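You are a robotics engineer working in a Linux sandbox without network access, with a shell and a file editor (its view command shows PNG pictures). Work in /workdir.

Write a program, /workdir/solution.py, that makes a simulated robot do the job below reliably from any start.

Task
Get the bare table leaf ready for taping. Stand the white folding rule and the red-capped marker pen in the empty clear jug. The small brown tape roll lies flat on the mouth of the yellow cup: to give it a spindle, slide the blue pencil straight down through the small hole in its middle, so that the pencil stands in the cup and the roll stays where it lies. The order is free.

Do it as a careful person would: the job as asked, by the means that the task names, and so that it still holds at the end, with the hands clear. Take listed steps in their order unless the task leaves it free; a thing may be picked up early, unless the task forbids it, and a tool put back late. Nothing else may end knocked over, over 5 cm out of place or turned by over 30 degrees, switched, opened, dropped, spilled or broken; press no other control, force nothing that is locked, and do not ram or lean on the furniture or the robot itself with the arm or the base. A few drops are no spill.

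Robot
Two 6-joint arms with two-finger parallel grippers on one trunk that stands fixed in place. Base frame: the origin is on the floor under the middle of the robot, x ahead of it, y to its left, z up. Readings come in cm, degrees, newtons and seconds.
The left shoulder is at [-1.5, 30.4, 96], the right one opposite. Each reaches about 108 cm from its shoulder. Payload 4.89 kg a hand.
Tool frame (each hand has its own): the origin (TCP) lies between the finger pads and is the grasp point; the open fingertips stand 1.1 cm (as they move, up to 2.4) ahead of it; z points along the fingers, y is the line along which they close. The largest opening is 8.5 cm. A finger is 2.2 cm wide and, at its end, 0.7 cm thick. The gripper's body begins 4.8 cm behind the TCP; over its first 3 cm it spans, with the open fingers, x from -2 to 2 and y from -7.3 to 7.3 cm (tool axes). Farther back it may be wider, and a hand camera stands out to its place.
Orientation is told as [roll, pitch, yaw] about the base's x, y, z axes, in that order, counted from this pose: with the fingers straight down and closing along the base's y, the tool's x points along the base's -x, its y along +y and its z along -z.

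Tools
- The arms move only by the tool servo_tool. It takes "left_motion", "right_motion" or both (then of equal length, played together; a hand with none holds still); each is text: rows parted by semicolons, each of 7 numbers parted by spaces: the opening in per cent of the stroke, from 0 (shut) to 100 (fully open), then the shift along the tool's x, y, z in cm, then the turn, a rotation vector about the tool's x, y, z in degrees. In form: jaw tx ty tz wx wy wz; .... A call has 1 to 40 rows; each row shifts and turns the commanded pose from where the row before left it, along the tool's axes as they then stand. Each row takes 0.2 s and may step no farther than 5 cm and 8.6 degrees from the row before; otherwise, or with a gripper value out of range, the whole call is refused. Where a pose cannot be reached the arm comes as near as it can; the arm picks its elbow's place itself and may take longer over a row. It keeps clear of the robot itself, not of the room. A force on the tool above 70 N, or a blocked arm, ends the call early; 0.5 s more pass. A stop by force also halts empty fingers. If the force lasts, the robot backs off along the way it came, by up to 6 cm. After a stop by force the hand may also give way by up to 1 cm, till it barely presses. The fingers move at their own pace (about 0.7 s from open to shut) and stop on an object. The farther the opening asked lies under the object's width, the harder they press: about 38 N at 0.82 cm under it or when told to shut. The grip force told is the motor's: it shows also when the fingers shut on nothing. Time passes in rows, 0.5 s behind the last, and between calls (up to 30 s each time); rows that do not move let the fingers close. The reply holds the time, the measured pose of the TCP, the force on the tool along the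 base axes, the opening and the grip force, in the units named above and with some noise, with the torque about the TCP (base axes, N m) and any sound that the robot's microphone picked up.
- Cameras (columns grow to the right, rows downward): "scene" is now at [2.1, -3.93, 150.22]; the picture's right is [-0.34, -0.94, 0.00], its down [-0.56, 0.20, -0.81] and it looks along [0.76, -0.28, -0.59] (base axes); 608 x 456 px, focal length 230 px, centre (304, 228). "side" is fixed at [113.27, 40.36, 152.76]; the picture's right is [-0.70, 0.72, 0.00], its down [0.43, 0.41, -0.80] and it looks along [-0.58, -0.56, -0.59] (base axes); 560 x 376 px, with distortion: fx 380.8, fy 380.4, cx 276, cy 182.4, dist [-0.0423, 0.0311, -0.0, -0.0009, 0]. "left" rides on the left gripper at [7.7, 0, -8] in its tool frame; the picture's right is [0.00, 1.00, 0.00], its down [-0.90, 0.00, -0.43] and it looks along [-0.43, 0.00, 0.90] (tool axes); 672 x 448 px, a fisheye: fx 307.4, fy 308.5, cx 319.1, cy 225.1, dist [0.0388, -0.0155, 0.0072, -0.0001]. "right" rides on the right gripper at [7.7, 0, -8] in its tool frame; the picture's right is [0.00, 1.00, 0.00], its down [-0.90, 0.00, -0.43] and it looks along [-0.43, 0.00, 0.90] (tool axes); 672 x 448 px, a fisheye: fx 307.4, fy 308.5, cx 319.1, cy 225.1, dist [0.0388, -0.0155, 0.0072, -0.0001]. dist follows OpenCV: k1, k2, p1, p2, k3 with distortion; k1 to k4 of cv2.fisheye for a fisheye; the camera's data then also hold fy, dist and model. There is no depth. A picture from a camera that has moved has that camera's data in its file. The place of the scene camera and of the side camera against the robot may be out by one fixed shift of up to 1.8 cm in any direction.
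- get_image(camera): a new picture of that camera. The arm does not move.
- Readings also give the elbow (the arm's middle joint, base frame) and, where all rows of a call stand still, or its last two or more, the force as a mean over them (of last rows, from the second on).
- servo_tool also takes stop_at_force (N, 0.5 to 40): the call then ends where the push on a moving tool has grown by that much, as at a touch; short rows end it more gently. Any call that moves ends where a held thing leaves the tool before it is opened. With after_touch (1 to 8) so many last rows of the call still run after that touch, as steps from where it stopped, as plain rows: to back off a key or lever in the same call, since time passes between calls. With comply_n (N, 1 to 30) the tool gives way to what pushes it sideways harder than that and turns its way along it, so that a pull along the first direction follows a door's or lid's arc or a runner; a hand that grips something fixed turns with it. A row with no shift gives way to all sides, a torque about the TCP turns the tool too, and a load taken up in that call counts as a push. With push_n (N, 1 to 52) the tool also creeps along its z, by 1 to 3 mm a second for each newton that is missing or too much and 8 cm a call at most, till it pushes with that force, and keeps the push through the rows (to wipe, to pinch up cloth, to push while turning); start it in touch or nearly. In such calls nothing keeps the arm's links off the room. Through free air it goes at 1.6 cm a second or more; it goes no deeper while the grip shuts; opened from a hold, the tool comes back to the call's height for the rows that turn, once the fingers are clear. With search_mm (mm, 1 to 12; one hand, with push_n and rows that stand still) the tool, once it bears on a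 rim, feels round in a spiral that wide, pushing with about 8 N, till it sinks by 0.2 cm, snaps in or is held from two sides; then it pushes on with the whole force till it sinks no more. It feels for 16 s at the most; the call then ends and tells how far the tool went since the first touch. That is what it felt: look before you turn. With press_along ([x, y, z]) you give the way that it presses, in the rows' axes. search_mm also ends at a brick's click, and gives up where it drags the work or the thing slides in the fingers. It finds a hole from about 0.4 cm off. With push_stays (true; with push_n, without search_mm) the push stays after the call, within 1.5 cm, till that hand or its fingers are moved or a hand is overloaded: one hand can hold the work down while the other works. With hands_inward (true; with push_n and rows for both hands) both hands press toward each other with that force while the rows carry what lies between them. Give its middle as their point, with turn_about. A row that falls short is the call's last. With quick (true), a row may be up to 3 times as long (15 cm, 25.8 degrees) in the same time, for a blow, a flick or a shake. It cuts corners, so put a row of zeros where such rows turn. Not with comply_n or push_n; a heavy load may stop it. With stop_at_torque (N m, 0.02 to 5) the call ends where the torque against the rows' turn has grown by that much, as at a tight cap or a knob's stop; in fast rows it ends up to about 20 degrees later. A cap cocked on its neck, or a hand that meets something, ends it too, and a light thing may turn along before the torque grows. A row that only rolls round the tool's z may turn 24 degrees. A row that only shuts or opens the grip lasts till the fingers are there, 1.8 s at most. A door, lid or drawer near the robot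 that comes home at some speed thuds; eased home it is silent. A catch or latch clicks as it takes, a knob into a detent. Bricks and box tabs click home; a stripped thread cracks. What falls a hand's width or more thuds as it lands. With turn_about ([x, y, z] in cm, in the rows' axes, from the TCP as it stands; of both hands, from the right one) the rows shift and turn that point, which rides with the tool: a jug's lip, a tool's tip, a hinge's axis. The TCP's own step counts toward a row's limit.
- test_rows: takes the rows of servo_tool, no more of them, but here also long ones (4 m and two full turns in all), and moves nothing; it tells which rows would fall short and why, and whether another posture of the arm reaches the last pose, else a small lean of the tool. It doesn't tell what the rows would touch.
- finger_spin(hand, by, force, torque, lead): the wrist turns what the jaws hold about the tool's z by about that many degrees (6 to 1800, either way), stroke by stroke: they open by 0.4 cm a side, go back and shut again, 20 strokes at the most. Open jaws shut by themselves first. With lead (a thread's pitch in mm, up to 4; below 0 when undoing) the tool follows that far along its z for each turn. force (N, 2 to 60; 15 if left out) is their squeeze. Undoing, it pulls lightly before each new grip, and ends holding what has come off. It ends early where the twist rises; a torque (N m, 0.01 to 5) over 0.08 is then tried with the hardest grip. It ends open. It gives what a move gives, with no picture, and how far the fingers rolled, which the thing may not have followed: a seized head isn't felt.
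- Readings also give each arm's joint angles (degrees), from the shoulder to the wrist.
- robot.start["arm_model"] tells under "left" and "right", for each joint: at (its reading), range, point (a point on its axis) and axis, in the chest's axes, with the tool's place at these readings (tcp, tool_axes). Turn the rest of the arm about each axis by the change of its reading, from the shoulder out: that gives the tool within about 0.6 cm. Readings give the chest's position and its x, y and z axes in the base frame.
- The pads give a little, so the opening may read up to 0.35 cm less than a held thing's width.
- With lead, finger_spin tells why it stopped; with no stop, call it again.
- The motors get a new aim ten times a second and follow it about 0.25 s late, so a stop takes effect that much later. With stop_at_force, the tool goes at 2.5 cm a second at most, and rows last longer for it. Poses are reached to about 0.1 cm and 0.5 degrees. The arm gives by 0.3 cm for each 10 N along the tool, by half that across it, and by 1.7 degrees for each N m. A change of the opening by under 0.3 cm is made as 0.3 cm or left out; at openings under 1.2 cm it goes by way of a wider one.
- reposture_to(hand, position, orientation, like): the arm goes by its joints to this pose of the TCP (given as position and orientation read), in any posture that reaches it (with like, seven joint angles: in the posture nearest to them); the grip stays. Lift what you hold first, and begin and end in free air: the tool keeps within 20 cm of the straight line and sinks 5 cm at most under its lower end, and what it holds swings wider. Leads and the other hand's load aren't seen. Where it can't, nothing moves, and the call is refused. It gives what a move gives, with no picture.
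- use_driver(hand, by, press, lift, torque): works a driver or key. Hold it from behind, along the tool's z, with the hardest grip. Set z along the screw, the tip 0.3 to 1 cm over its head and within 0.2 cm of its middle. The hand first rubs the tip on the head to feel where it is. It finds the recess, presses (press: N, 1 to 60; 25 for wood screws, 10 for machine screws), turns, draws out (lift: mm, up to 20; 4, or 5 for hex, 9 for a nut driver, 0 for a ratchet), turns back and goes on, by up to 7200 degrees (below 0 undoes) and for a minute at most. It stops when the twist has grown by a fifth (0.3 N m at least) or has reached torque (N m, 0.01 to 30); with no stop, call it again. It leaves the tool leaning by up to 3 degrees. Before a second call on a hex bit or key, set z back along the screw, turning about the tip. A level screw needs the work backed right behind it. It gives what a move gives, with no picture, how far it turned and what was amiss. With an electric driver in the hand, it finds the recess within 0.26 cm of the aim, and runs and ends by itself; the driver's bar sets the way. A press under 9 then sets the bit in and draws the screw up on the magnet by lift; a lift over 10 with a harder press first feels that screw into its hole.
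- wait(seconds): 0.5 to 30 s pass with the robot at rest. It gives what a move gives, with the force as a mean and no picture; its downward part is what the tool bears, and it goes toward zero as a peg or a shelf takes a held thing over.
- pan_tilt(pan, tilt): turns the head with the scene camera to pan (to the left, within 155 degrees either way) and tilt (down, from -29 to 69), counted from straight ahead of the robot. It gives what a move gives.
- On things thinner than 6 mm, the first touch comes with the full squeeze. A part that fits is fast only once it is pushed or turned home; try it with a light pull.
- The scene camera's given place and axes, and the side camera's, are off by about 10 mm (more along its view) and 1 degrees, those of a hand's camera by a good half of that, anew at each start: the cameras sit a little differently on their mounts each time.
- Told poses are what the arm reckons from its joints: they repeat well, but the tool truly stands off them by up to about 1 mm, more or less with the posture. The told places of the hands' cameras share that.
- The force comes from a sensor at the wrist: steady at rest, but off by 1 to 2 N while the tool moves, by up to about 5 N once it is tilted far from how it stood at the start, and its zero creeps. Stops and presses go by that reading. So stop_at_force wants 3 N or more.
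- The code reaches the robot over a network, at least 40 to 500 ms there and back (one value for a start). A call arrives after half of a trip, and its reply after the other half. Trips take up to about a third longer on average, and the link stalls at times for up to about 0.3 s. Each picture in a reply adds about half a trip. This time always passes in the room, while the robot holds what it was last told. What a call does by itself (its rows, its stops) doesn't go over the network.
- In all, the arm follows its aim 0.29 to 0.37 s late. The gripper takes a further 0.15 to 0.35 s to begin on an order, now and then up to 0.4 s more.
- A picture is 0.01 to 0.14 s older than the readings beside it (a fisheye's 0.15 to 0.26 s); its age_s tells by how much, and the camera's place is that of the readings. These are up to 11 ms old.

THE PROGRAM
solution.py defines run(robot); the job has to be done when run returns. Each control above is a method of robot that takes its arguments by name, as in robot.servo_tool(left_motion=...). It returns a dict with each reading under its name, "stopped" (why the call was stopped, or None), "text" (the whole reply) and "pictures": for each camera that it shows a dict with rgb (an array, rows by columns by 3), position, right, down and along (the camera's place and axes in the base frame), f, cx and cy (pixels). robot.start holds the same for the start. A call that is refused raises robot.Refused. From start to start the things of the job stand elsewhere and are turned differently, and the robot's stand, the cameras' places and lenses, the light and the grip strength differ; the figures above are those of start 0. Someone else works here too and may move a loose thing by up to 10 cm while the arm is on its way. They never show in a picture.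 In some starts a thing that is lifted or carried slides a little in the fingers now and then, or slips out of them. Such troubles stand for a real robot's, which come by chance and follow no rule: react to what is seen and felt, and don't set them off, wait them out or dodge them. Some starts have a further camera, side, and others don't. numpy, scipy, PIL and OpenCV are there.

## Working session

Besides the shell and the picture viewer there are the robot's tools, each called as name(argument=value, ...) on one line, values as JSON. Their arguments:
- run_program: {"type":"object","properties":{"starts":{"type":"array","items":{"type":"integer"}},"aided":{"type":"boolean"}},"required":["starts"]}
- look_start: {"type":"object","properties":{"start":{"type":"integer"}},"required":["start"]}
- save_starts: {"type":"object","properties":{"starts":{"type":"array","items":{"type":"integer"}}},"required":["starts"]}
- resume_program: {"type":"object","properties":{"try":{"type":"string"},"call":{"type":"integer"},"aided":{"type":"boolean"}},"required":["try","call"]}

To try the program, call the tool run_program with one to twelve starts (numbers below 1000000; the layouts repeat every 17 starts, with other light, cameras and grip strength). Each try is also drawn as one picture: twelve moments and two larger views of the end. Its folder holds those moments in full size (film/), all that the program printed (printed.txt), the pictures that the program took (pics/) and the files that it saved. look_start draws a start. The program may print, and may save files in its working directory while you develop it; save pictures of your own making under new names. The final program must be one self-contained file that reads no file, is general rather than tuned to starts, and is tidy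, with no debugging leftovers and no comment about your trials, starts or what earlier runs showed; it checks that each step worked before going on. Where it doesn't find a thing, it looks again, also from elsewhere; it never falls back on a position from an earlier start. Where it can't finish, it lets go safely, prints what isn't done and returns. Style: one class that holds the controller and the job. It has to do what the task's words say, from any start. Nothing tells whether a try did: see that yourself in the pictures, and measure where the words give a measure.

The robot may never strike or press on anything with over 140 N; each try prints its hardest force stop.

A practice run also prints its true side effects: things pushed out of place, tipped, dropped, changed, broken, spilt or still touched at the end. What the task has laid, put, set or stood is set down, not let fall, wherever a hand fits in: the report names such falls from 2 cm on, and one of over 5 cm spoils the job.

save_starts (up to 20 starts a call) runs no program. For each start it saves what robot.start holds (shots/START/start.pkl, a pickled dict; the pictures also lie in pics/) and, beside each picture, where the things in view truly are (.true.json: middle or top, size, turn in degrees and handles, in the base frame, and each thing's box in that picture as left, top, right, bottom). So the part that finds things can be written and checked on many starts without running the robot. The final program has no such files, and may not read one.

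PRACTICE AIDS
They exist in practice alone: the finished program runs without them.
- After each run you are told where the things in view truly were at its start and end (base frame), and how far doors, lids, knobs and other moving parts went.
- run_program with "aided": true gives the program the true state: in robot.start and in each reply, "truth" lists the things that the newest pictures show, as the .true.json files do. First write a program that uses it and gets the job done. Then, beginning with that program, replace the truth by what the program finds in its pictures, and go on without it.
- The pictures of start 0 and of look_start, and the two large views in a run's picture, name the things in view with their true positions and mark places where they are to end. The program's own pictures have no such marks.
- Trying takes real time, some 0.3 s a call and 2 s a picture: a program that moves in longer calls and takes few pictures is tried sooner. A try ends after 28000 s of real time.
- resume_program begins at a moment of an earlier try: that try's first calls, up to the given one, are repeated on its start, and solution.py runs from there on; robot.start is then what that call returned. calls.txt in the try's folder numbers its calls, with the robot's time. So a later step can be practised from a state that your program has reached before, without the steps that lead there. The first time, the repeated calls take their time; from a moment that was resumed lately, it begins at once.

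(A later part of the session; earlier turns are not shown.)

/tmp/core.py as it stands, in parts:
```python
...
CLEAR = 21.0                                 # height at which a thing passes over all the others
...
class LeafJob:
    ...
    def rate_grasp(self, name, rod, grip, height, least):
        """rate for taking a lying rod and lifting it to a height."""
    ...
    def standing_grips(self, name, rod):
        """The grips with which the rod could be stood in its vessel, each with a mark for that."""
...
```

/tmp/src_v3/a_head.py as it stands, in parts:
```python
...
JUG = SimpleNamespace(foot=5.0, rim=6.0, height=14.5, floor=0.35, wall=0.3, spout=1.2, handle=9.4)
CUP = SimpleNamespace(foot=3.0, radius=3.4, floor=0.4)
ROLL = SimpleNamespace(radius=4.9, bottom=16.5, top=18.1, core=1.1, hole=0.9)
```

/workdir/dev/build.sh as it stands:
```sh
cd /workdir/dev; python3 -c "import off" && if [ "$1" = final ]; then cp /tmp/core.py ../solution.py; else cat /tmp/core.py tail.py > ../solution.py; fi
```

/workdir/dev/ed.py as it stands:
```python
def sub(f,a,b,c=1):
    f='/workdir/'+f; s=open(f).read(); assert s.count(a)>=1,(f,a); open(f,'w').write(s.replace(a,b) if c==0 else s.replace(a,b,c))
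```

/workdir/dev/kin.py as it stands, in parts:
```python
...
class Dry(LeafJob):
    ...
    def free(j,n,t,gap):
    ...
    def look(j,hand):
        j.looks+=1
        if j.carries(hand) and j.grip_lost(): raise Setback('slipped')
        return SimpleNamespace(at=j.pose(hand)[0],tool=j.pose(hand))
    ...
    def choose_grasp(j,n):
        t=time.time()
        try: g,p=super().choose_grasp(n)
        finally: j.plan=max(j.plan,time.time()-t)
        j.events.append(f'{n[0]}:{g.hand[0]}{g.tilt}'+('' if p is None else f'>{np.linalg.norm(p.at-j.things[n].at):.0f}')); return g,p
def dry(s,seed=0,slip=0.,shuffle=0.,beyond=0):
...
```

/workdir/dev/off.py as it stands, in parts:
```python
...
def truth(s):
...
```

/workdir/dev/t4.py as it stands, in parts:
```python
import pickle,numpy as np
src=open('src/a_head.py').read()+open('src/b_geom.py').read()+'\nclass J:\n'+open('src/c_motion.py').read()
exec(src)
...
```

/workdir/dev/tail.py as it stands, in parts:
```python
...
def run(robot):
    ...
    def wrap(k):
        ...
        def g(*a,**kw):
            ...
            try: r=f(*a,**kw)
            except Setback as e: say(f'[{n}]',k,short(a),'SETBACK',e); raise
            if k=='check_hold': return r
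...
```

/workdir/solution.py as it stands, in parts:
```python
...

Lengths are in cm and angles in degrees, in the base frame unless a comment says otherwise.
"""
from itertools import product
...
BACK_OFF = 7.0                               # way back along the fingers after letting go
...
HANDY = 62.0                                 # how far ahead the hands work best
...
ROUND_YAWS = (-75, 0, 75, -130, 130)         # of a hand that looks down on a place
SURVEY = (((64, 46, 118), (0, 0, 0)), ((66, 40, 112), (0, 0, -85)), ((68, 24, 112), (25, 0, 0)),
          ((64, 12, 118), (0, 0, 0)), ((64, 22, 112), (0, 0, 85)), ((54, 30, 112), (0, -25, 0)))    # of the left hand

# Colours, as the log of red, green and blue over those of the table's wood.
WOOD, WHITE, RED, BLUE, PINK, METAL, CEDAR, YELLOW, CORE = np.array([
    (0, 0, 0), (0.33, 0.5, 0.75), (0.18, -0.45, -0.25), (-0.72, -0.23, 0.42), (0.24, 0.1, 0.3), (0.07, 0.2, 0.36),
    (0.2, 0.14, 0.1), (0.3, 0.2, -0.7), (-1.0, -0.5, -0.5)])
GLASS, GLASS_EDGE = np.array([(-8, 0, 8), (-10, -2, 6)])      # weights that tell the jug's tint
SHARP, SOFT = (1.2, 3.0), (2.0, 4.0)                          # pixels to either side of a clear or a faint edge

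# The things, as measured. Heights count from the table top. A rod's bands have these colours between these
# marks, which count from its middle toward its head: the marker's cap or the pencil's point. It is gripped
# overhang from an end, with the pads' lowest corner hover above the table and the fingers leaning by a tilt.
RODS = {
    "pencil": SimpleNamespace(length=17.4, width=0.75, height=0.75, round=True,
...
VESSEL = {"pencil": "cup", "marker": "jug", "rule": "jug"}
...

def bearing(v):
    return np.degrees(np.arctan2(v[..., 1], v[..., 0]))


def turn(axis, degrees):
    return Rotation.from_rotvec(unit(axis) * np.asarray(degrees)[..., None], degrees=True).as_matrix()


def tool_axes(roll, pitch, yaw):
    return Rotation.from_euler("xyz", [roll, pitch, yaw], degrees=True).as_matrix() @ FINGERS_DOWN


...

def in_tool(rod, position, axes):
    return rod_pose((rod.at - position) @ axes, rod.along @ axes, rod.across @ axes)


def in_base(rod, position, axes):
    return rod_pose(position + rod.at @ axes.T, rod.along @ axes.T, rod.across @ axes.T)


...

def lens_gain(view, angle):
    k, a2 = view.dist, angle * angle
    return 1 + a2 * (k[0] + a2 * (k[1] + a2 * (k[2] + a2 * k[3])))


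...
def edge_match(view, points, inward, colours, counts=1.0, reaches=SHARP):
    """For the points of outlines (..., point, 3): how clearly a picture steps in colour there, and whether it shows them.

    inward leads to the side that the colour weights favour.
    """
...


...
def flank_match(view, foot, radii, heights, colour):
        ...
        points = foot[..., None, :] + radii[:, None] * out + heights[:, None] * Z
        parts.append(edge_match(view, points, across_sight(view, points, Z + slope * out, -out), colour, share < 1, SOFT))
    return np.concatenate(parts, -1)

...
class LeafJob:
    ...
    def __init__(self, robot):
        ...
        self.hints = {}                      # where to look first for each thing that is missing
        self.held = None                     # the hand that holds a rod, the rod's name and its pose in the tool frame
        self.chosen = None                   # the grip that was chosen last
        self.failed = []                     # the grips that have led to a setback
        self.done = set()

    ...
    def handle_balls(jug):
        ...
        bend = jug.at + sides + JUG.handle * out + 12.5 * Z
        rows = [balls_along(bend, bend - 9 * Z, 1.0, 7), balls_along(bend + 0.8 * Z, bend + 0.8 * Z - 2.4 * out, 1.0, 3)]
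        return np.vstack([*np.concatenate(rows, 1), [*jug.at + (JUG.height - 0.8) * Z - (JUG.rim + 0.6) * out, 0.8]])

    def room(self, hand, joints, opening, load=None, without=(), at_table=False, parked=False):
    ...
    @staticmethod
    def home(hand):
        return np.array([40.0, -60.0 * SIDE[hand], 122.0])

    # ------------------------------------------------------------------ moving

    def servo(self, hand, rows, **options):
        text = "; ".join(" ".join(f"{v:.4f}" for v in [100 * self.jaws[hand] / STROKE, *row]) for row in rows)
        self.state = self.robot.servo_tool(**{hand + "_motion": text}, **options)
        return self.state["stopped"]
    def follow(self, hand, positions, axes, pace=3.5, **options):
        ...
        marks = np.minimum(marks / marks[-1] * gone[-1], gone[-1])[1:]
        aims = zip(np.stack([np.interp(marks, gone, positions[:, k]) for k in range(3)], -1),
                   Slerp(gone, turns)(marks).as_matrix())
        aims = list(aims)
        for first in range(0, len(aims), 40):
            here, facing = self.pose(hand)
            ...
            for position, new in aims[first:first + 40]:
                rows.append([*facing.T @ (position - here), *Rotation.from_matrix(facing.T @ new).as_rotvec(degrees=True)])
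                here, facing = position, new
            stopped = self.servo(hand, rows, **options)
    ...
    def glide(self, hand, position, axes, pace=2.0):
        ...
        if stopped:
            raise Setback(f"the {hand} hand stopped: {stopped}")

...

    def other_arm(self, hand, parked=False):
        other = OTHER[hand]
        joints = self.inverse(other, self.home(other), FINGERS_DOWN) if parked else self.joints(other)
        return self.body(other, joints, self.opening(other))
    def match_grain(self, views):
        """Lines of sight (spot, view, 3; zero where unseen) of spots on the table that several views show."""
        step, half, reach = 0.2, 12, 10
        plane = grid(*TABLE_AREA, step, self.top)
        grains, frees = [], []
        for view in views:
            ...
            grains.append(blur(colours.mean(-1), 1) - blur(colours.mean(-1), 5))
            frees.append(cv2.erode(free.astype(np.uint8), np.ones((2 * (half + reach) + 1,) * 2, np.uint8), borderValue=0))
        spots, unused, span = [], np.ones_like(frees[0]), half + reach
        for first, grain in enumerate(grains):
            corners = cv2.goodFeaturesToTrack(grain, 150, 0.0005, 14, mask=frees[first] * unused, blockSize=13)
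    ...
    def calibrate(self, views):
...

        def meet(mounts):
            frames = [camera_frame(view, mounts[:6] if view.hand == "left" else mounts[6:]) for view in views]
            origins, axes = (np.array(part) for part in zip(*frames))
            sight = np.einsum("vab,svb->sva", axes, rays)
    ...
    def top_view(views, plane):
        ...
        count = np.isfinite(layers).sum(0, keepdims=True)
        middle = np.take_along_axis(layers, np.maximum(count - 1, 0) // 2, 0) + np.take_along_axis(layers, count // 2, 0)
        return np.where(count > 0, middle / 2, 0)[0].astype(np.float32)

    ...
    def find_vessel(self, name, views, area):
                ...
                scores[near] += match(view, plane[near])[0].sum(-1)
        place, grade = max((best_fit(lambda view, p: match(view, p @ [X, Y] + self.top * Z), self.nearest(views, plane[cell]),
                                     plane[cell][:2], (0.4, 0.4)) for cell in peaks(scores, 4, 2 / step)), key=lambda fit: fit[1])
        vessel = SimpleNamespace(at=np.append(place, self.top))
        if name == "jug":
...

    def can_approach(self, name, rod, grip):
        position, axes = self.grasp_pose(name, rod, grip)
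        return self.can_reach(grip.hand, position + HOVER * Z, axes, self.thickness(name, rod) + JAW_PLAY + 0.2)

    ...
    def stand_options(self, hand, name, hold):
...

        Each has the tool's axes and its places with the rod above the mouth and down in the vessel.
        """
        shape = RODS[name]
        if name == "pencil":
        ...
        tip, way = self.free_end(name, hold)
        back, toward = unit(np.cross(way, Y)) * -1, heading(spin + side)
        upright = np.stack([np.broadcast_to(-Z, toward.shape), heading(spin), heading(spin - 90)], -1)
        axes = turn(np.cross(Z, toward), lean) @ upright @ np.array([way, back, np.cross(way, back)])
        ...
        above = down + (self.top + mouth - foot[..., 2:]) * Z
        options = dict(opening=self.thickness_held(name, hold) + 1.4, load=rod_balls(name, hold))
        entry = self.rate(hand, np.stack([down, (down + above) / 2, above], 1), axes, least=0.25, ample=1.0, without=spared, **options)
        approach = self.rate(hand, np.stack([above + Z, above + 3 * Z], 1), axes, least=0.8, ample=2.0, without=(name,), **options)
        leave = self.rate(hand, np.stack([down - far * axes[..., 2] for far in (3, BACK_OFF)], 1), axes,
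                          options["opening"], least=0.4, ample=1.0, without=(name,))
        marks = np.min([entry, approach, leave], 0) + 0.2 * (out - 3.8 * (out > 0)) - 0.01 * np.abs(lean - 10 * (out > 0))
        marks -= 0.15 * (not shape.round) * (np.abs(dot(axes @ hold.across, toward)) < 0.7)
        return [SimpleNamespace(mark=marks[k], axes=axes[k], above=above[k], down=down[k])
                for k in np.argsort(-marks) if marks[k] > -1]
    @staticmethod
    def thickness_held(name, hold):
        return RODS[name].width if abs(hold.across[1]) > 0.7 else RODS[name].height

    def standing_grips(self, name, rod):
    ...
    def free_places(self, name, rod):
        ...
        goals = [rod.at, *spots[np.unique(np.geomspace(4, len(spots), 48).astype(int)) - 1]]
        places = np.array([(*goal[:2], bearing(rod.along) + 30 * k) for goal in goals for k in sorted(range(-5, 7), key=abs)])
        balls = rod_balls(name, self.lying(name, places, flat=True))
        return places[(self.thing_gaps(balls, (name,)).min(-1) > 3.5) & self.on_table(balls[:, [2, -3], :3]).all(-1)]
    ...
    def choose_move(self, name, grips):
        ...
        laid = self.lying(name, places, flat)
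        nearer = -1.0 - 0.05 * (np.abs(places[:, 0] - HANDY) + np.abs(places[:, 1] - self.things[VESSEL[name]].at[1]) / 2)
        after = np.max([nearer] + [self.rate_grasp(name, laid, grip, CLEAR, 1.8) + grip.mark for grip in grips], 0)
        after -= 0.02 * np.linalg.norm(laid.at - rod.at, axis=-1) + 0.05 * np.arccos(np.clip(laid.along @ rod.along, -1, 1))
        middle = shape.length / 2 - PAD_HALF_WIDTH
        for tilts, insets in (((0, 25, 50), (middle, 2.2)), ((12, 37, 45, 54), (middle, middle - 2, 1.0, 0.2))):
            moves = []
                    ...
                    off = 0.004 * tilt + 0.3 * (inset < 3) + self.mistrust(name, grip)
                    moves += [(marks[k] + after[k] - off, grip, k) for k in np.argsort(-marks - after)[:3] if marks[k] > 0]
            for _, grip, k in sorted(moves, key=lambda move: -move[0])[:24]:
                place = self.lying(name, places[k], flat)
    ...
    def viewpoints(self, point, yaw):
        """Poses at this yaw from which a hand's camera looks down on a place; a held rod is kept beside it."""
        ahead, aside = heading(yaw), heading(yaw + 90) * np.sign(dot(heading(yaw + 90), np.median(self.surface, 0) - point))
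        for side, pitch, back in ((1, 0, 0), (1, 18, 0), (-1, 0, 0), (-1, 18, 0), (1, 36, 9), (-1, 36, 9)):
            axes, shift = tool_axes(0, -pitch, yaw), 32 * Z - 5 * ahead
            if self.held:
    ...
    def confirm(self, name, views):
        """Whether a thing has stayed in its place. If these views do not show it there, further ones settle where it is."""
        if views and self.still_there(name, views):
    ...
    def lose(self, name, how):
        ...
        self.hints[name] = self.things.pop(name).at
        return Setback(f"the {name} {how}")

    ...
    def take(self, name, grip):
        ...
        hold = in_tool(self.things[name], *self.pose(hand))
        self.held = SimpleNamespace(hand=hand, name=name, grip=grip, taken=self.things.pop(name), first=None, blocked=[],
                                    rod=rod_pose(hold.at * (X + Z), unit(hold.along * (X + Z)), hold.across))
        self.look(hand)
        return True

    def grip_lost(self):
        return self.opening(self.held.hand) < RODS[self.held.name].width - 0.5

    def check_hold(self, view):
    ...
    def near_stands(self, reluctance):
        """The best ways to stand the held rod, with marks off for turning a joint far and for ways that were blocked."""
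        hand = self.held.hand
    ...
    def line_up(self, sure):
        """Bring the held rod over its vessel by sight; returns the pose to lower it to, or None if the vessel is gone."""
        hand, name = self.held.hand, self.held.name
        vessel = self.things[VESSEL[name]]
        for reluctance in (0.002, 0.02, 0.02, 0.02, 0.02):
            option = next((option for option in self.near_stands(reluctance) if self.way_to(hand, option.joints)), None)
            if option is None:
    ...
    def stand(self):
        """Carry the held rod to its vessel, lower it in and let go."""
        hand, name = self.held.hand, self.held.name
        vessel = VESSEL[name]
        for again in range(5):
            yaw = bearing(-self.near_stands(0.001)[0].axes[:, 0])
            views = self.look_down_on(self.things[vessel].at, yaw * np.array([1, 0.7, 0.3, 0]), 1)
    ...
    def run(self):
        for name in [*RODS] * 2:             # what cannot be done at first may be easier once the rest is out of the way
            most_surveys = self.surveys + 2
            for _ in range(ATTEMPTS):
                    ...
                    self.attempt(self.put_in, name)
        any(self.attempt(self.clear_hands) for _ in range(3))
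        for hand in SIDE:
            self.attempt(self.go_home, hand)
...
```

```bash
cd /workdir; sed -i 's/raise Setback(/raise RuntimeError(/; s/return Setback(/return RuntimeError(/' src/*.py; grep -n "Setback" src/*.py; awk 'length>120{print FILENAME":"FNR": "length}' src/*.py | paste -sd' '; python3 -c "import pyflakes" ; python3 -c "import pycodestyle"; bash dev/build.sh final; python3 - <<'EOF'
import ast,re
s=open('/workdir/solution.py').read(); t=ast.parse(s)
names=[n.name for n in ast.walk(t) if isinstance(n,ast.FunctionDef)]+[x.id for n in t.body if isinstance(n,ast.Assign) for tg in n.targets for x in ast.walk(tg) if isinstance(x,ast.Name)]
print([n for n in names if len(re.findall(r'\b'+n+r'\b',s))<2])
print([n.name for n in ast.walk(t) if isinstance(n,ast.FunctionDef) and not ast.get_docstring(n)])
print([(n.name,n.end_lineno-n.lineno) for n in ast.walk(t) if isinstance(n,ast.FunctionDef) and n.end_lineno-n.lineno>26])
EOF
```

```text
src/b_geom.py:98:class Setback(Exception):
src/h_handle.py:319:        except (Setback, self.robot.Refused) as setback:
src/h_handle.py:320:            print(f"Setback: {setback}.")
src/b3_outline.py:10: 122 src/b3_outline.py:79: 122 src/d_route.py:31: 121 src/d_route.py:116: 123 src/e_calib.py:38: 123 src/f_find.py:19: 121 src/f_find.py:83: 126 src/f_find.py:84: 130 src/g_plan.py:75: 135 src/g_plan.py:76: 131 src/g_plan.py:79: 122 src/g_plan.py:108: 126 src/g_plan.py:140: 122 src/g_plan.py:142: 124 src/g_plan.py:152: 123 src/h_handle.py:25: 124 src/h_handle.py:53: 124 src/h_handle.py:133: 121 src/h_handle.py:224: 121 src/h_handle.py:236: 122 src/h_handle.py:327: 121
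['__init__', 'CEDAR']
['unit', 'dot', 'bearing', 'turn', 'tool_axes', 'in_tool', 'in_base', 'lens_gain', 'blur', 'run', 'outermost', '__init__', 'pose', 'joints', 'opening', 'carries', 'home', 'servo', 'set_jaws', 'other_arm', 'area_round', 'can_approach', 'thickness_held', 'go_home', 'grip_lost', 'run', 'meet', 'shifted', 'mean_along']
[('rod_match', 29), ('match_grain', 29), ('find_standing', 32), ('stand_options', 34), ('choose_push', 30)]Traceback (most recent call last):
  File "<string>", line 1, in <module>
    import pyflakes
ModuleNotFoundError: No module named 'pyflakes'
Traceback (most recent call last):
  File "<string>", line 1, in <module>
    import pycodestyle
ModuleNotFoundError: No module named 'pycodestyle'
```

```bash
cd /workdir/dev; cat > /tmp/e4.py <<'EOF'
from ed import sub
A,G,C2,O,C0,M,R,E,F,P,H=['src/'+n+'.py' for n in 'a_head b_geom b2_cam b3_outline c0_class c_motion d_route e_calib f_find g_plan h_handle'.split()]
sub(A,'''Lengths are in cm and angles in degrees, in the base frame unless a comment says otherwise.
''','''The hand cameras are calibrated on the table's grain, and the things are found by fitting their outlines to
the pictures. Each of the three "rods" is gripped by one end, turned upright, lined up by sight, lowered into
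its vessel and then looked for there. A step that fails raises RuntimeError, and the job looks again and retries.

Lengths are in cm and angles in degrees, in the base frame unless a comment says otherwise.
''')
sub(A,'''SURVEY = (((64, 46, 118), (0, 0, 0)), ((66, 40, 112), (0, 0, -85)), ((68, 24, 112), (25, 0, 0)),
          ((64, 12, 118), (0, 0, 0)), ((64, 22, 112), (0, 0, 85)), ((54, 30, 112), (0, -25, 0)))    # of the left hand
''','''
# Poses from which the left hand looks over the table; the right hand takes their mirror images.
SURVEY = (((64, 46, 118), (0, 0, 0)), ((66, 40, 112), (0, 0, -85)), ((68, 24, 112), (25, 0, 0)),
          ((64, 12, 118), (0, 0, 0)), ((64, 22, 112), (0, 0, 85)), ((54, 30, 112), (0, -25, 0)))
''')
sub(A,'''WOOD, WHITE, RED, BLUE, PINK, METAL, CEDAR, YELLOW, CORE = np.array([
    (0, 0, 0), (0.33, 0.5, 0.75), (0.18, -0.45, -0.25), (-0.72, -0.23, 0.42), (0.24, 0.1, 0.3), (0.07, 0.2, 0.36),
    (0.2, 0.14, 0.1), (0.3, 0.2, -0.7), (-1.0, -0.5, -0.5)])
''','''WOOD, WHITE, RED, BLUE = np.array([(0, 0, 0), (0.33, 0.5, 0.75), (0.18, -0.45, -0.25), (-0.72, -0.23, 0.42)])
PINK, METAL, YELLOW, CORE = np.array([(0.24, 0.1, 0.3), (0.07, 0.2, 0.36), (0.3, 0.2, -0.7), (-1.0, -0.5, -0.5)])
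''')
sub(A,'''# The things, as measured. Heights count from the table top. A rod's bands have these colours between these
# marks, which count from its middle toward its head: the marker's cap or the pencil's point. It is gripped
# overhang from an end, with the pads' lowest corner hover above the table and the fingers leaning by a tilt.
''','''# The shapes of the things. Heights count from the table top. A rod's bands have these colours between these
# marks, which count from its middle toward its head: the marker's cap or the pencil's point; the first few
# are shaded when it is held. It is gripped overhang from an end, with the pads' lowest corner hover above the
# table and the fingers leaning by one of the tilts.
''')
sub(G,'''

class Setback(Exception):
    """A step did not come out as planned; the job looks again and retries."""
''','')
sub(G,'''def bearing(v):
''','''def bearing(v):
    """The bearing of a vector, counted from x toward y."""
''')
sub(G,'''def turn(axis, degrees):
''','''def turn(axis, degrees):
    """Matrices of these turns about an axis."""
''')
sub(G,'''def tool_axes(roll, pitch, yaw):
''','''def tool_axes(roll, pitch, yaw):
    """The tool's axes, as columns, at an orientation as the robot tells it."""
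''')
sub(G,'''def in_tool(rod, position, axes):
''','''def in_tool(rod, position, axes):
    """A rod's pose, carried from the base frame into the frame of a tool at this pose."""
''')
sub(G,'''def in_base(rod, position, axes):
''','''def in_base(rod, position, axes):
    """The reverse of in_tool."""
''')
sub(C2,'''def lens_gain(view, angle):
''','''def lens_gain(view, angle):
    """The fisheye's distortion at an angle (radians) off its axis."""
''')
sub(O,'''    """For the points of outlines (..., point, 3): how clearly a picture steps in colour there, and whether it shows them.
''','''    """How clearly a picture steps in colour at the points of outlines (..., point, 3), and whether it shows them.
''')
sub(O,'''        parts.append(edge_match(view, points, across_sight(view, points, Z + slope * out, -out), colour, share < 1, SOFT))
''','''        inward = across_sight(view, points, Z + slope * out, -out)
        parts.append(edge_match(view, points, inward, colour, share < 1, SOFT))
''')
sub(R,'''        rows = [balls_along(bend, bend - 9 * Z, 1.0, 7), balls_along(bend + 0.8 * Z, bend + 0.8 * Z - 2.4 * out, 1.0, 3)]
        return np.vstack([*np.concatenate(rows, 1), [*jug.at + (JUG.height - 0.8) * Z - (JUG.rim + 0.6) * out, 0.8]])
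''','''        upright = balls_along(bend, bend - 9 * Z, 1.0, 7)
        bridge = balls_along(bend + 0.8 * Z, bend + 0.8 * Z - 2.4 * out, 1.0, 3)
        spout = np.append(jug.at + (JUG.height - 0.8) * Z - (JUG.rim + 0.6) * out, 0.8)
        return np.vstack([*upright, *bridge, spout])
''')
sub(R,'''        aims = zip(np.stack([np.interp(marks, gone, positions[:, k]) for k in range(3)], -1),
                   Slerp(gone, turns)(marks).as_matrix())
        aims = list(aims)
''','''        aims = list(zip(np.stack([np.interp(marks, gone, column) for column in positions.T], -1),
                        Slerp(gone, turns)(marks).as_matrix()))
''')
sub(R,'''                rows.append([*facing.T @ (position - here), *Rotation.from_matrix(facing.T @ new).as_rotvec(degrees=True)])
''','''                twist = Rotation.from_matrix(facing.T @ new).as_rotvec(degrees=True)
                rows.append([*facing.T @ (position - here), *twist])
''')
sub(R,'''    def home(hand):
''','''    def home(hand):
        """Where a hand waits, out of the other's way."""
''')
sub(R,'''    def servo(self, hand, rows, **options):
''','''    def servo(self, hand, rows, **options):
        """Play rows of shifts and turns with the jaws as set; tells why they stopped, if they did."""
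''')
sub(E,'''            frees.append(cv2.erode(free.astype(np.uint8), np.ones((2 * (half + reach) + 1,) * 2, np.uint8), borderValue=0))
        spots, unused, span = [], np.ones_like(frees[0]), half + reach
''','''            frees.append(cv2.erode(free.astype(np.uint8), np.ones((2 * span + 1,) * 2, np.uint8), borderValue=0))
        spots, unused = [], np.ones_like(frees[0])
''')
sub(E,'''        step, half, reach = 0.2, 12, 10
        plane = grid(*TABLE_AREA, step, self.top)
''','''        step, half, reach = 0.2, 12, 10      # a cell's size; a patch's half width and its search range in cells
        plane, span = grid(*TABLE_AREA, step, self.top), half + reach
''')
sub(E,'''    def other_arm(self, hand, parked=False):
''','''    def other_arm(self, hand, parked=False):
        """The balls of the other arm, where it is or at home."""
''')
sub(E,'''        def meet(mounts):
''','''        def meet(mounts):
            """Where the lines of sight of each spot meet, and by how many pixels they miss that."""
''')
sub(F,'''        middle = np.take_along_axis(layers, np.maximum(count - 1, 0) // 2, 0) + np.take_along_axis(layers, count // 2, 0)
''','''        middle = sum(np.take_along_axis(layers, rank // 2, 0) for rank in (np.maximum(count - 1, 0), count))
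''')
sub(F,'''        place, grade = max((best_fit(lambda view, p: match(view, p @ [X, Y] + self.top * Z), self.nearest(views, plane[cell]),
                                     plane[cell][:2], (0.4, 0.4)) for cell in peaks(scores, 4, 2 / step)), key=lambda fit: fit[1])
''','''        fits = [best_fit(lambda view, p: match(view, p @ [X, Y] + self.top * Z), self.nearest(views, plane[cell]),
                         plane[cell][:2], (0.4, 0.4)) for cell in peaks(scores, 4, 2 / step)]
        place, grade = max(fits, key=lambda fit: fit[1])
''')
sub(P,'''        options = dict(opening=self.thickness_held(name, hold) + 1.4, load=rod_balls(name, hold))
        entry = self.rate(hand, np.stack([down, (down + above) / 2, above], 1), axes, least=0.25, ample=1.0, without=spared, **options)
        approach = self.rate(hand, np.stack([above + Z, above + 3 * Z], 1), axes, least=0.8, ample=2.0, without=(name,), **options)
        leave = self.rate(hand, np.stack([down - far * axes[..., 2] for far in (3, BACK_OFF)], 1), axes,
                          options["opening"], least=0.4, ample=1.0, without=(name,))
        marks = np.min([entry, approach, leave], 0) + 0.2 * (out - 3.8 * (out > 0)) - 0.01 * np.abs(lean - 10 * (out > 0))
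        marks -= 0.15 * (not shape.round) * (np.abs(dot(axes @ hold.across, toward)) < 0.7)
''','''        opening, load = self.thickness_held(name, hold) + 1.4, rod_balls(name, hold)
        approach = np.stack([above + Z, above + 3 * Z], 1)
        entry = np.stack([down, (down + above) / 2, above], 1)
        leave = np.stack([down - far * axes[..., 2] for far in (3, BACK_OFF)], 1)
        marks = np.min([self.rate(hand, approach, axes, opening, 0.8, 2.0, without=(name,), load=load),
                        self.rate(hand, entry, axes, opening, 0.25, 1.0, without=spared, load=load),
                        self.rate(hand, leave, axes, opening, 0.4, 1.0, without=(name,))], 0)
        if name != "pencil":                 # best let go leaning a little and close to the wall, the rule by a face
            marks += 0.2 * (out - 3.8) - 0.01 * np.abs(lean - 10)
            marks -= 0.15 * (not shape.round) * (np.abs(dot(axes @ hold.across, toward)) < 0.7)
''')
sub(P,'''        Each has the tool's axes and its places with the rod above the mouth and down in the vessel.
        """
''','''        Each has the tool's axes and its places with the rod above the mouth and down in the vessel. The ways differ
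        in the hand's spin about the vertical and, in the jug, in the side to which the rod leans, by how much,
        and how far out from the jug's axis its top then is.
        """
''')
sub(P,'''        back, toward = unit(np.cross(way, Y)) * -1, heading(spin + side)
''','''        back, toward = unit(np.cross(Y, way)), heading(spin + side)
''')
sub(P,'''    def thickness_held(name, hold):
''','''    def thickness_held(name, hold):
        """What the fingers span when they hold a rod."""
''')
sub(P,'''    def can_approach(self, name, rod, grip):
''','''    def can_approach(self, name, rod, grip):
        """can_reach for the pose above a grasp."""
''')
sub(P,'''        places = np.array([(*goal[:2], bearing(rod.along) + 30 * k) for goal in goals for k in sorted(range(-5, 7), key=abs)])
''','''        swings = sorted(range(-150, 181, 30), key=abs)
        places = np.array([(*goal[:2], bearing(rod.along) + swing) for goal in goals for swing in swings])
''')
sub(P,'''        nearer = -1.0 - 0.05 * (np.abs(places[:, 0] - HANDY) + np.abs(places[:, 1] - self.things[VESSEL[name]].at[1]) / 2)
''','''        nearer = -1.0 - np.abs(places[:, :2] - (HANDY, self.things[VESSEL[name]].at[1])) @ (0.05, 0.025)
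''')
sub(P,'''        after -= 0.02 * np.linalg.norm(laid.at - rod.at, axis=-1) + 0.05 * np.arccos(np.clip(laid.along @ rod.along, -1, 1))
''','''        after -= 0.02 * np.linalg.norm(laid.at - rod.at, axis=-1)
        after -= 0.05 * np.arccos(np.clip(laid.along @ rod.along, -1, 1))
''')
sub(P,'''                    moves += [(marks[k] + after[k] - off, grip, k) for k in np.argsort(-marks - after)[:3] if marks[k] > 0]
''','''                    best = np.argsort(-marks - after)[:3]
                    moves += [(marks[k] + after[k] - off, grip, k) for k in best if marks[k] > 0]
''')
sub(H,'''        ahead, aside = heading(yaw), heading(yaw + 90) * np.sign(dot(heading(yaw + 90), np.median(self.surface, 0) - point))
''','''        ahead, aside = heading(yaw), heading(yaw + 90)
        aside = aside * np.sign(dot(aside, np.median(self.surface, 0) - point))
''')
sub(H,'''"""Whether a thing has stayed in its place. If these views do not show it there, further ones settle where it is."""''',
 '''"""Whether a thing has stayed in its place. If these views do not show that, further ones settle where it is."""''')
sub(H,'''        self.held = SimpleNamespace(hand=hand, name=name, grip=grip, taken=self.things.pop(name), first=None, blocked=[],
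                                    rod=rod_pose(hold.at * (X + Z), unit(hold.along * (X + Z)), hold.across))
''','''        centred = rod_pose(hold.at * (X + Z), unit(hold.along * (X + Z)), hold.across)
        self.held = SimpleNamespace(hand=hand, name=name, rod=centred, grip=grip, taken=self.things.pop(name),
                                    first=None, blocked=[])
''')
sub(H,'''"""The best ways to stand the held rod, with marks off for turning a joint far and for ways that were blocked."""''',
 '''"""The best ways to stand the held rod, with marks off for turning a joint far and for having been blocked."""''')
sub(H,'''        """Bring the held rod over its vessel by sight; returns the pose to lower it to, or None if the vessel is gone."""
''','''        """Bring the held rod over its vessel by sight; returns the pose to lower it to, or None if the vessel is gone.

        The cup's place is always refined from here. The jug's is unless it is sure, or the rule hides the jug.
        """
''')
sub(H,'''        """Carry the held rod to its vessel, lower it in and let go."""
''','''        """Carry the held rod to its vessel, lower it in and let go.

        After a first try that fails, the vessel's place counts as sure once a new look from above bears it out.
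        """
''')
sub(H,'''        except (Setback, self.robot.Refused) as setback:
''','''        except Exception as setback:         # whatever it was, the next step begins by clearing the hands
''')
sub(H,'''        for name in [*RODS] * 2:             # what cannot be done at first may be easier once the rest is out of the way
''','''        """Do the job. What cannot be done at first may be easier in a second round, with the rest out of the way."""
        for name in [*RODS] * 2:
''')
sub(H,'''        any(self.attempt(self.clear_hands) for _ in range(3))
''','''        for _ in range(3):
            if self.attempt(self.clear_hands):
                break
''')
sub(H,'''    def grip_lost(self):
''','''    def grip_lost(self):
        """Whether the fingers have shut on where the held rod was."""
''')
sub(C0,'''        self.held = None                     # the hand that holds a rod, the rod's name and its pose in the tool frame
''','''        self.held = None                     # the rod that is held: in which hand, and its pose in the tool frame
''')
sub(C0,'''        self.done = set()''','''        self.done = set()                    # the rods that were seen to stand in their vessels''')
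sub('dev/tail.py','except Setback as e','except RuntimeError as e')
sub('dev/kin.py',"raise Setback('slipped')","raise RuntimeError('slipped')")
sub('dev/kin.py',"""        try: g,p=super().choose_grasp(n)
        finally: j.plan=max(j.plan,time.time()-t)
""","""        r=super().choose_grasp(n); j.plan=max(j.plan,time.time()-t)
        if r is None: j.events.append('stuck'); return r
        g,p=r
""")
EOF
PYTHONPATH=. python3 /tmp/e4.py; cd ..; bash dev/build.sh final; awk 'length>120{print FNR": "$0}' solution.py; grep -n "ROLL\.hole\|JUG\.wall\|CUP\.floor\|JUG\.spout\|ROLL\.core" solution.py | cut -c1-80; wc solution.py
```

```text
337:        rim = rim + out * JUG.spout * np.exp(-(((bearings - handle) % 360 - 
354:    return edge_match(view, middle[..., None, :] + ROLL.core * out, -out, te
516:                wall = JUG.foot + (JUG.rim - JUG.foot) * level / JUG.height 
517:                gap = np.minimum(gap, np.hypot(out - wall, height - level) -
 1504 10215 83861 solution.py
```

```bash
cd /workdir/dev; python3 - <<'EOF'
from ed import sub
sub('src/a_head.py','CUP = SimpleNamespace(foot=3.0, radius=3.4, floor=0.4)','CUP = SimpleNamespace(foot=3.0, radius=3.4)')
sub('src/a_head.py',', core=1.1, hole=0.9)',', core=1.1)')
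EOF
bash build.sh final; time K='[0,1,2,3],0.02,0.3,0' Q=1 bash par.sh kin.py | cut -c1-260 | head -30
```

```text
0 2 ok 285s plan 1s p:l50 drop p(64,6,133) p:l0>0 p:l54 drop p(77,1,87) p:l50>11 p:r54 m:r50 r:r50 slipped. x1
1 0 FAIL 276s plan 15s p:l0>5 p:l54 drop p(70,36,-6) m:r50 drop m(69,-6,-165) stuck r:r50 no hand can get at the marker where it lies. x19
1 3 ok 311s plan 1s p:l0>0 p:l54 drop p(58,16,46) p:l50>7 p:r54 drop p(50,26,77) p:l50>8 m:r50 r:r50 slipped. x1
2 0 ok 262s plan 2s p:l54 drop p(62,17,-51) p:l50 drop p(54,17,11) p:r54 m:r0>0 m:r50 r:r45 slipped. x1
2 1 ok 316s plan 2s p:l54 drop p(53,20,97) p:r0>6 p:r54 drop p(58,4,35) p:l50>8 m:r0>0 m:r50 r:r40 slipped. x1
2 2 ok 278s plan 1s p:l54 drop p(63,12,113) p:l50>0 drop p(54,31,-62) p:l0>8 m:l50>4 m:r50 r:r50 slipped. x1
3 0 ok 258s plan 1s p:l0>0 p:l54 m:l50 drop m(73,-17,65) m:r0>5 m:r50 drop m(80,-24,160) m:r40 r:r50 slipped. x1
3 1 ok 302s plan 1s p:l0>0 p:l54 drop p(71,58,164) drop p(84,30,22) p:l50>6 m:l50 r:r50 slipped. x1
3 3 ok 269s plan 1s p:l0>0 p:l54 drop p(78,28,117) p:l50>23 drop p(60,46,-45) m:l50 r:r50 slipped. x1
5 0 ok 293s plan 1s p:l54 drop p(80,43,166) p:l0>0 drop p(74,22,169) p:l0>9 m:l0>3 m:l50 r:r50 slipped. x1
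5 1 ok 301s plan 2s p:l54 drop p(58,31,6) p:r50 drop p(67,24,144) p:l25>12 m:l0>0 m:l50 r:r50 slipped. x2
5 2 FAIL 335s plan 4s p:l54 drop p(71,41,84) p:l0>0 drop p(69,13,96) stuck p:r54>90 m:l0>12 m:l50 r:r0>0 r:r50 no clear way for the right hand. x1 no hand can get at the pencil where it lies. x10
6 0 ok 303s plan 2s p:l0>0 p:l54 drop p(77,48,-49) drop p(66,26,-33) m:l0>3 m:r50 r:r0>5 r:r50 slipped. x1
6 1 ok 334s plan 2s p:l0>3 p:l54 drop p(73,18,-27) drop p(71,24,-162) p:l50>5 IK m:l0>4 m:r50 r:r0>0 r:r50 slipped. x1 the left hand stopped: ik. x1
6 2 ok 368s plan 2s p:l0>0 p:l54 m:l0>0 m:l50 r:r0>6 r:r50 drop r(65,5,-13) r:r25>6 r:l50 drop r(77,-12,-82) r:r25>15 slipped. x1
6 3 ok 278s plan 2s p:l0>6 p:l54 drop p(59,37,-82) drop p(69,45,2) m:l0>6 m:r50 r:r50 slipped. x1
8 2 ok 297s plan 1s p:l54 drop p(55,17,131) p:l50>23 drop p(65,46,-117) p:l0>9 p:r54 m:r50 r:r50 slipped. x1
9 0 ok 247s plan 1s p:l54 drop p(60,44,-19) m:r50 drop m(53,24,115) m:l50 r:r50 slipped. x1
9 2 ok 289s plan 1s p:l0>0 p:l54 drop p(59,37,-4) drop p(69,25,-20) p:l50>7 m:l50 r:r45 slipped. x1
10 0 FAIL 1010s plan 2s p:l46 m:l50>6 drop m(73,-2,157) m:r50 drop m(73,-20,-32) stuck r:r50>0 r:r50>1 r:r0>0 r:r0>2 r:l50>0 r:l50>2 r:l50>3 r:r50>3 r:r0>3 r:r0>4 r:l50>4 r:r50>4 m:r54 no hand can get at the marker where it lies. x13 the rule could not be take
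10 1 ok 368s plan 1s p:l46 drop p(76,-19,109) p:l50>17 p:r54 drop p(77,-26,-174) stuck m:l50>6 m:r50 r:r0>5 r:r50 p:l50>13 slipped. x1 no hand can get at the pencil where it lies. x8
10 3 ok 323s plan 1s p:l0>0 p:r54 drop p(64,-18,-75) p:r0>5 drop p(60,-10,92) m:r50 r:r50 slipped. x1
11 1 ok 286s plan 1s p:r46 drop p(62,12,140) drop p(69,6,-8) p:l25>6 p:r54 m:r50 r:r50 slipped. x2
12 1 ok 273s plan 3s p:l0>0 p:l54 m:l0>0 m:r50 drop m(70,10,39) m:l50 drop m(58,-5,-88) r:r50 slipped. x1
13 0 ok 303s plan 1s p:l0>0 p:l54 drop p(65,-4,-161) p:l50>5 drop p(67,-19,-177) p:r25>4 p:r54 m:r50 r:r50 slipped. x1
13 2 ok 245s plan 2s p:l0>0 p:l54 m:r40 drop m(58,-32,-23) m:r50 drop m(53,-30,-65) r:r50 slipped. x1
14 0 FAIL 280s plan 1s p:l50 m:r50 drop m(74,-7,32) m:r50>6 r:r50 drop r(83,-2,-167) stuck no hand can get at the rule where it lies. x19
14 3 FAIL 195s plan 1s p:l50 m:r50 drop m(78,-8,-32) stuck r:r0>0 r:r50 drop r(84,-36,93) slipped. x1 no hand can get at the marker where it lies. x19
15 0 ok 279s plan 1s p:l0>6 p:l54 drop p(70,21,37) p:l46 drop p(67,2,7) p:l50>10 m:l50 r:r50 slipped. x2
15 2 FAIL 226s plan 1s p:l50>15 p:l54 drop p(81,2,-17) stuck m:r50 drop m(55,10,27) m:l50 r:r50 slipped. x1 no hand can get at the pencil where it lies. x19
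real	9m3.904s
user	16m41.709s
sys	0m8.378s
```

```bash
cd /workdir/dev; cat > t24.py <<'EOF'
from kin import *
j,bad=dry(10,0,0.02,0.3,0)
print(bad); print({k:(v.at,getattr(v,'handle',None)) for k,v in j.things.items()}); print({k:v.at for k,v in truth(10).items()}, j.box)
rod=j.things['rule']; print(rod)
g=j.standing_grips('rule',rod); print([(x.hand,x.tilt,x.end,round(x.mark,2),float(j.rate_grasp('rule',rod,x,CLEAR,1.4))) for x in g])
print(j.failed[-6:])
EOF
OMP_NUM_THREADS=1 python3 t24.py | cut -c1-1500
```

```text
['no hand can get at the marker where it lies. x13', 'the rule could not be taken. x3', 'the rule is not between the fingers. x17', 'the marker is not between the fingers. x5']
{'jug': (array([ 77.55, -34.94,  82.  ]), 96.0), 'cup': (array([ 80. , -16.4,  82. ]), None), 'marker': (array([ 71.44, -22.63, 100.99]), None)}
{'marker': array([75.7, -9.1, 82.9]), 'rule': array([ 57.9, -31.6,  83.7]), 'pencil': array([61.8, 40.5, 82.4]), 'jug': array([ 77.55, -34.94,  82.  ]), 'cup': array([ 80. , -16.4,  82. ])} (np.float64(53.95), np.float64(83.95), np.float64(-52.221028374141994), np.float64(57.778971625858006))Traceback (most recent call last):
  File "/workdir/dev/t24.py", line 4, in <module>
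    rod=j.things['rule']; print(rod)
        ~~~~~~~~^^^^^^^^
KeyError: 'rule'
```

```bash
cd /workdir; bash dev/build.sh final; tail -32 solution.py; grep -n "truth\|open(\|pickle\|print(" solution.py; md5sum solution.py
```

```text
            raise self.lose(name, f"does not show in the {VESSEL[name]}")

    def attempt(self, step, *arguments):
        """Run a step; tells whether it went through."""
        try:
            step(*arguments)
            return True
        except Exception as setback:         # whatever it was, the next step begins by clearing the hands
            print(f"Setback: {setback}.")
            if not (self.held and self.grip_lost()):
                self.failed.append(self.chosen)
            self.chosen = None
            return False

    def run(self):
        """Do the job. What cannot be done at first may be easier in a second round, with the rest out of the way."""
        for name in [*RODS] * 2:
            most_surveys = self.surveys + 2
            for _ in range(ATTEMPTS):
                if name not in self.done and self.surveys < most_surveys:
                    self.attempt(self.put_in, name)
        for _ in range(3):
            if self.attempt(self.clear_hands):
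                break
        for hand in SIDE:
            self.attempt(self.go_home, hand)
        for name in RODS.keys() - self.done:
            print(f"Not done: the {name} does not stand in the {VESSEL[name]}.")


def run(robot):
    LeafJob(robot).run()
302:def rule_print(view, rod, beyond):
932:            self.held.first = self.held.rod, rule_print(view, self.held.rod, 0.0)
937:                scores = cv2.matchTemplate(rule_print(view, slid(rod, p), reach), pattern, cv2.TM_CCOEFF_NORMED)[:, 0]
1481:            print(f"Setback: {setback}.")
1500:            print(f"Not done: the {name} does not stand in the {VESSEL[name]}.")
31b532bd4c1a58422045ecdbc3079a73  solution.py
```

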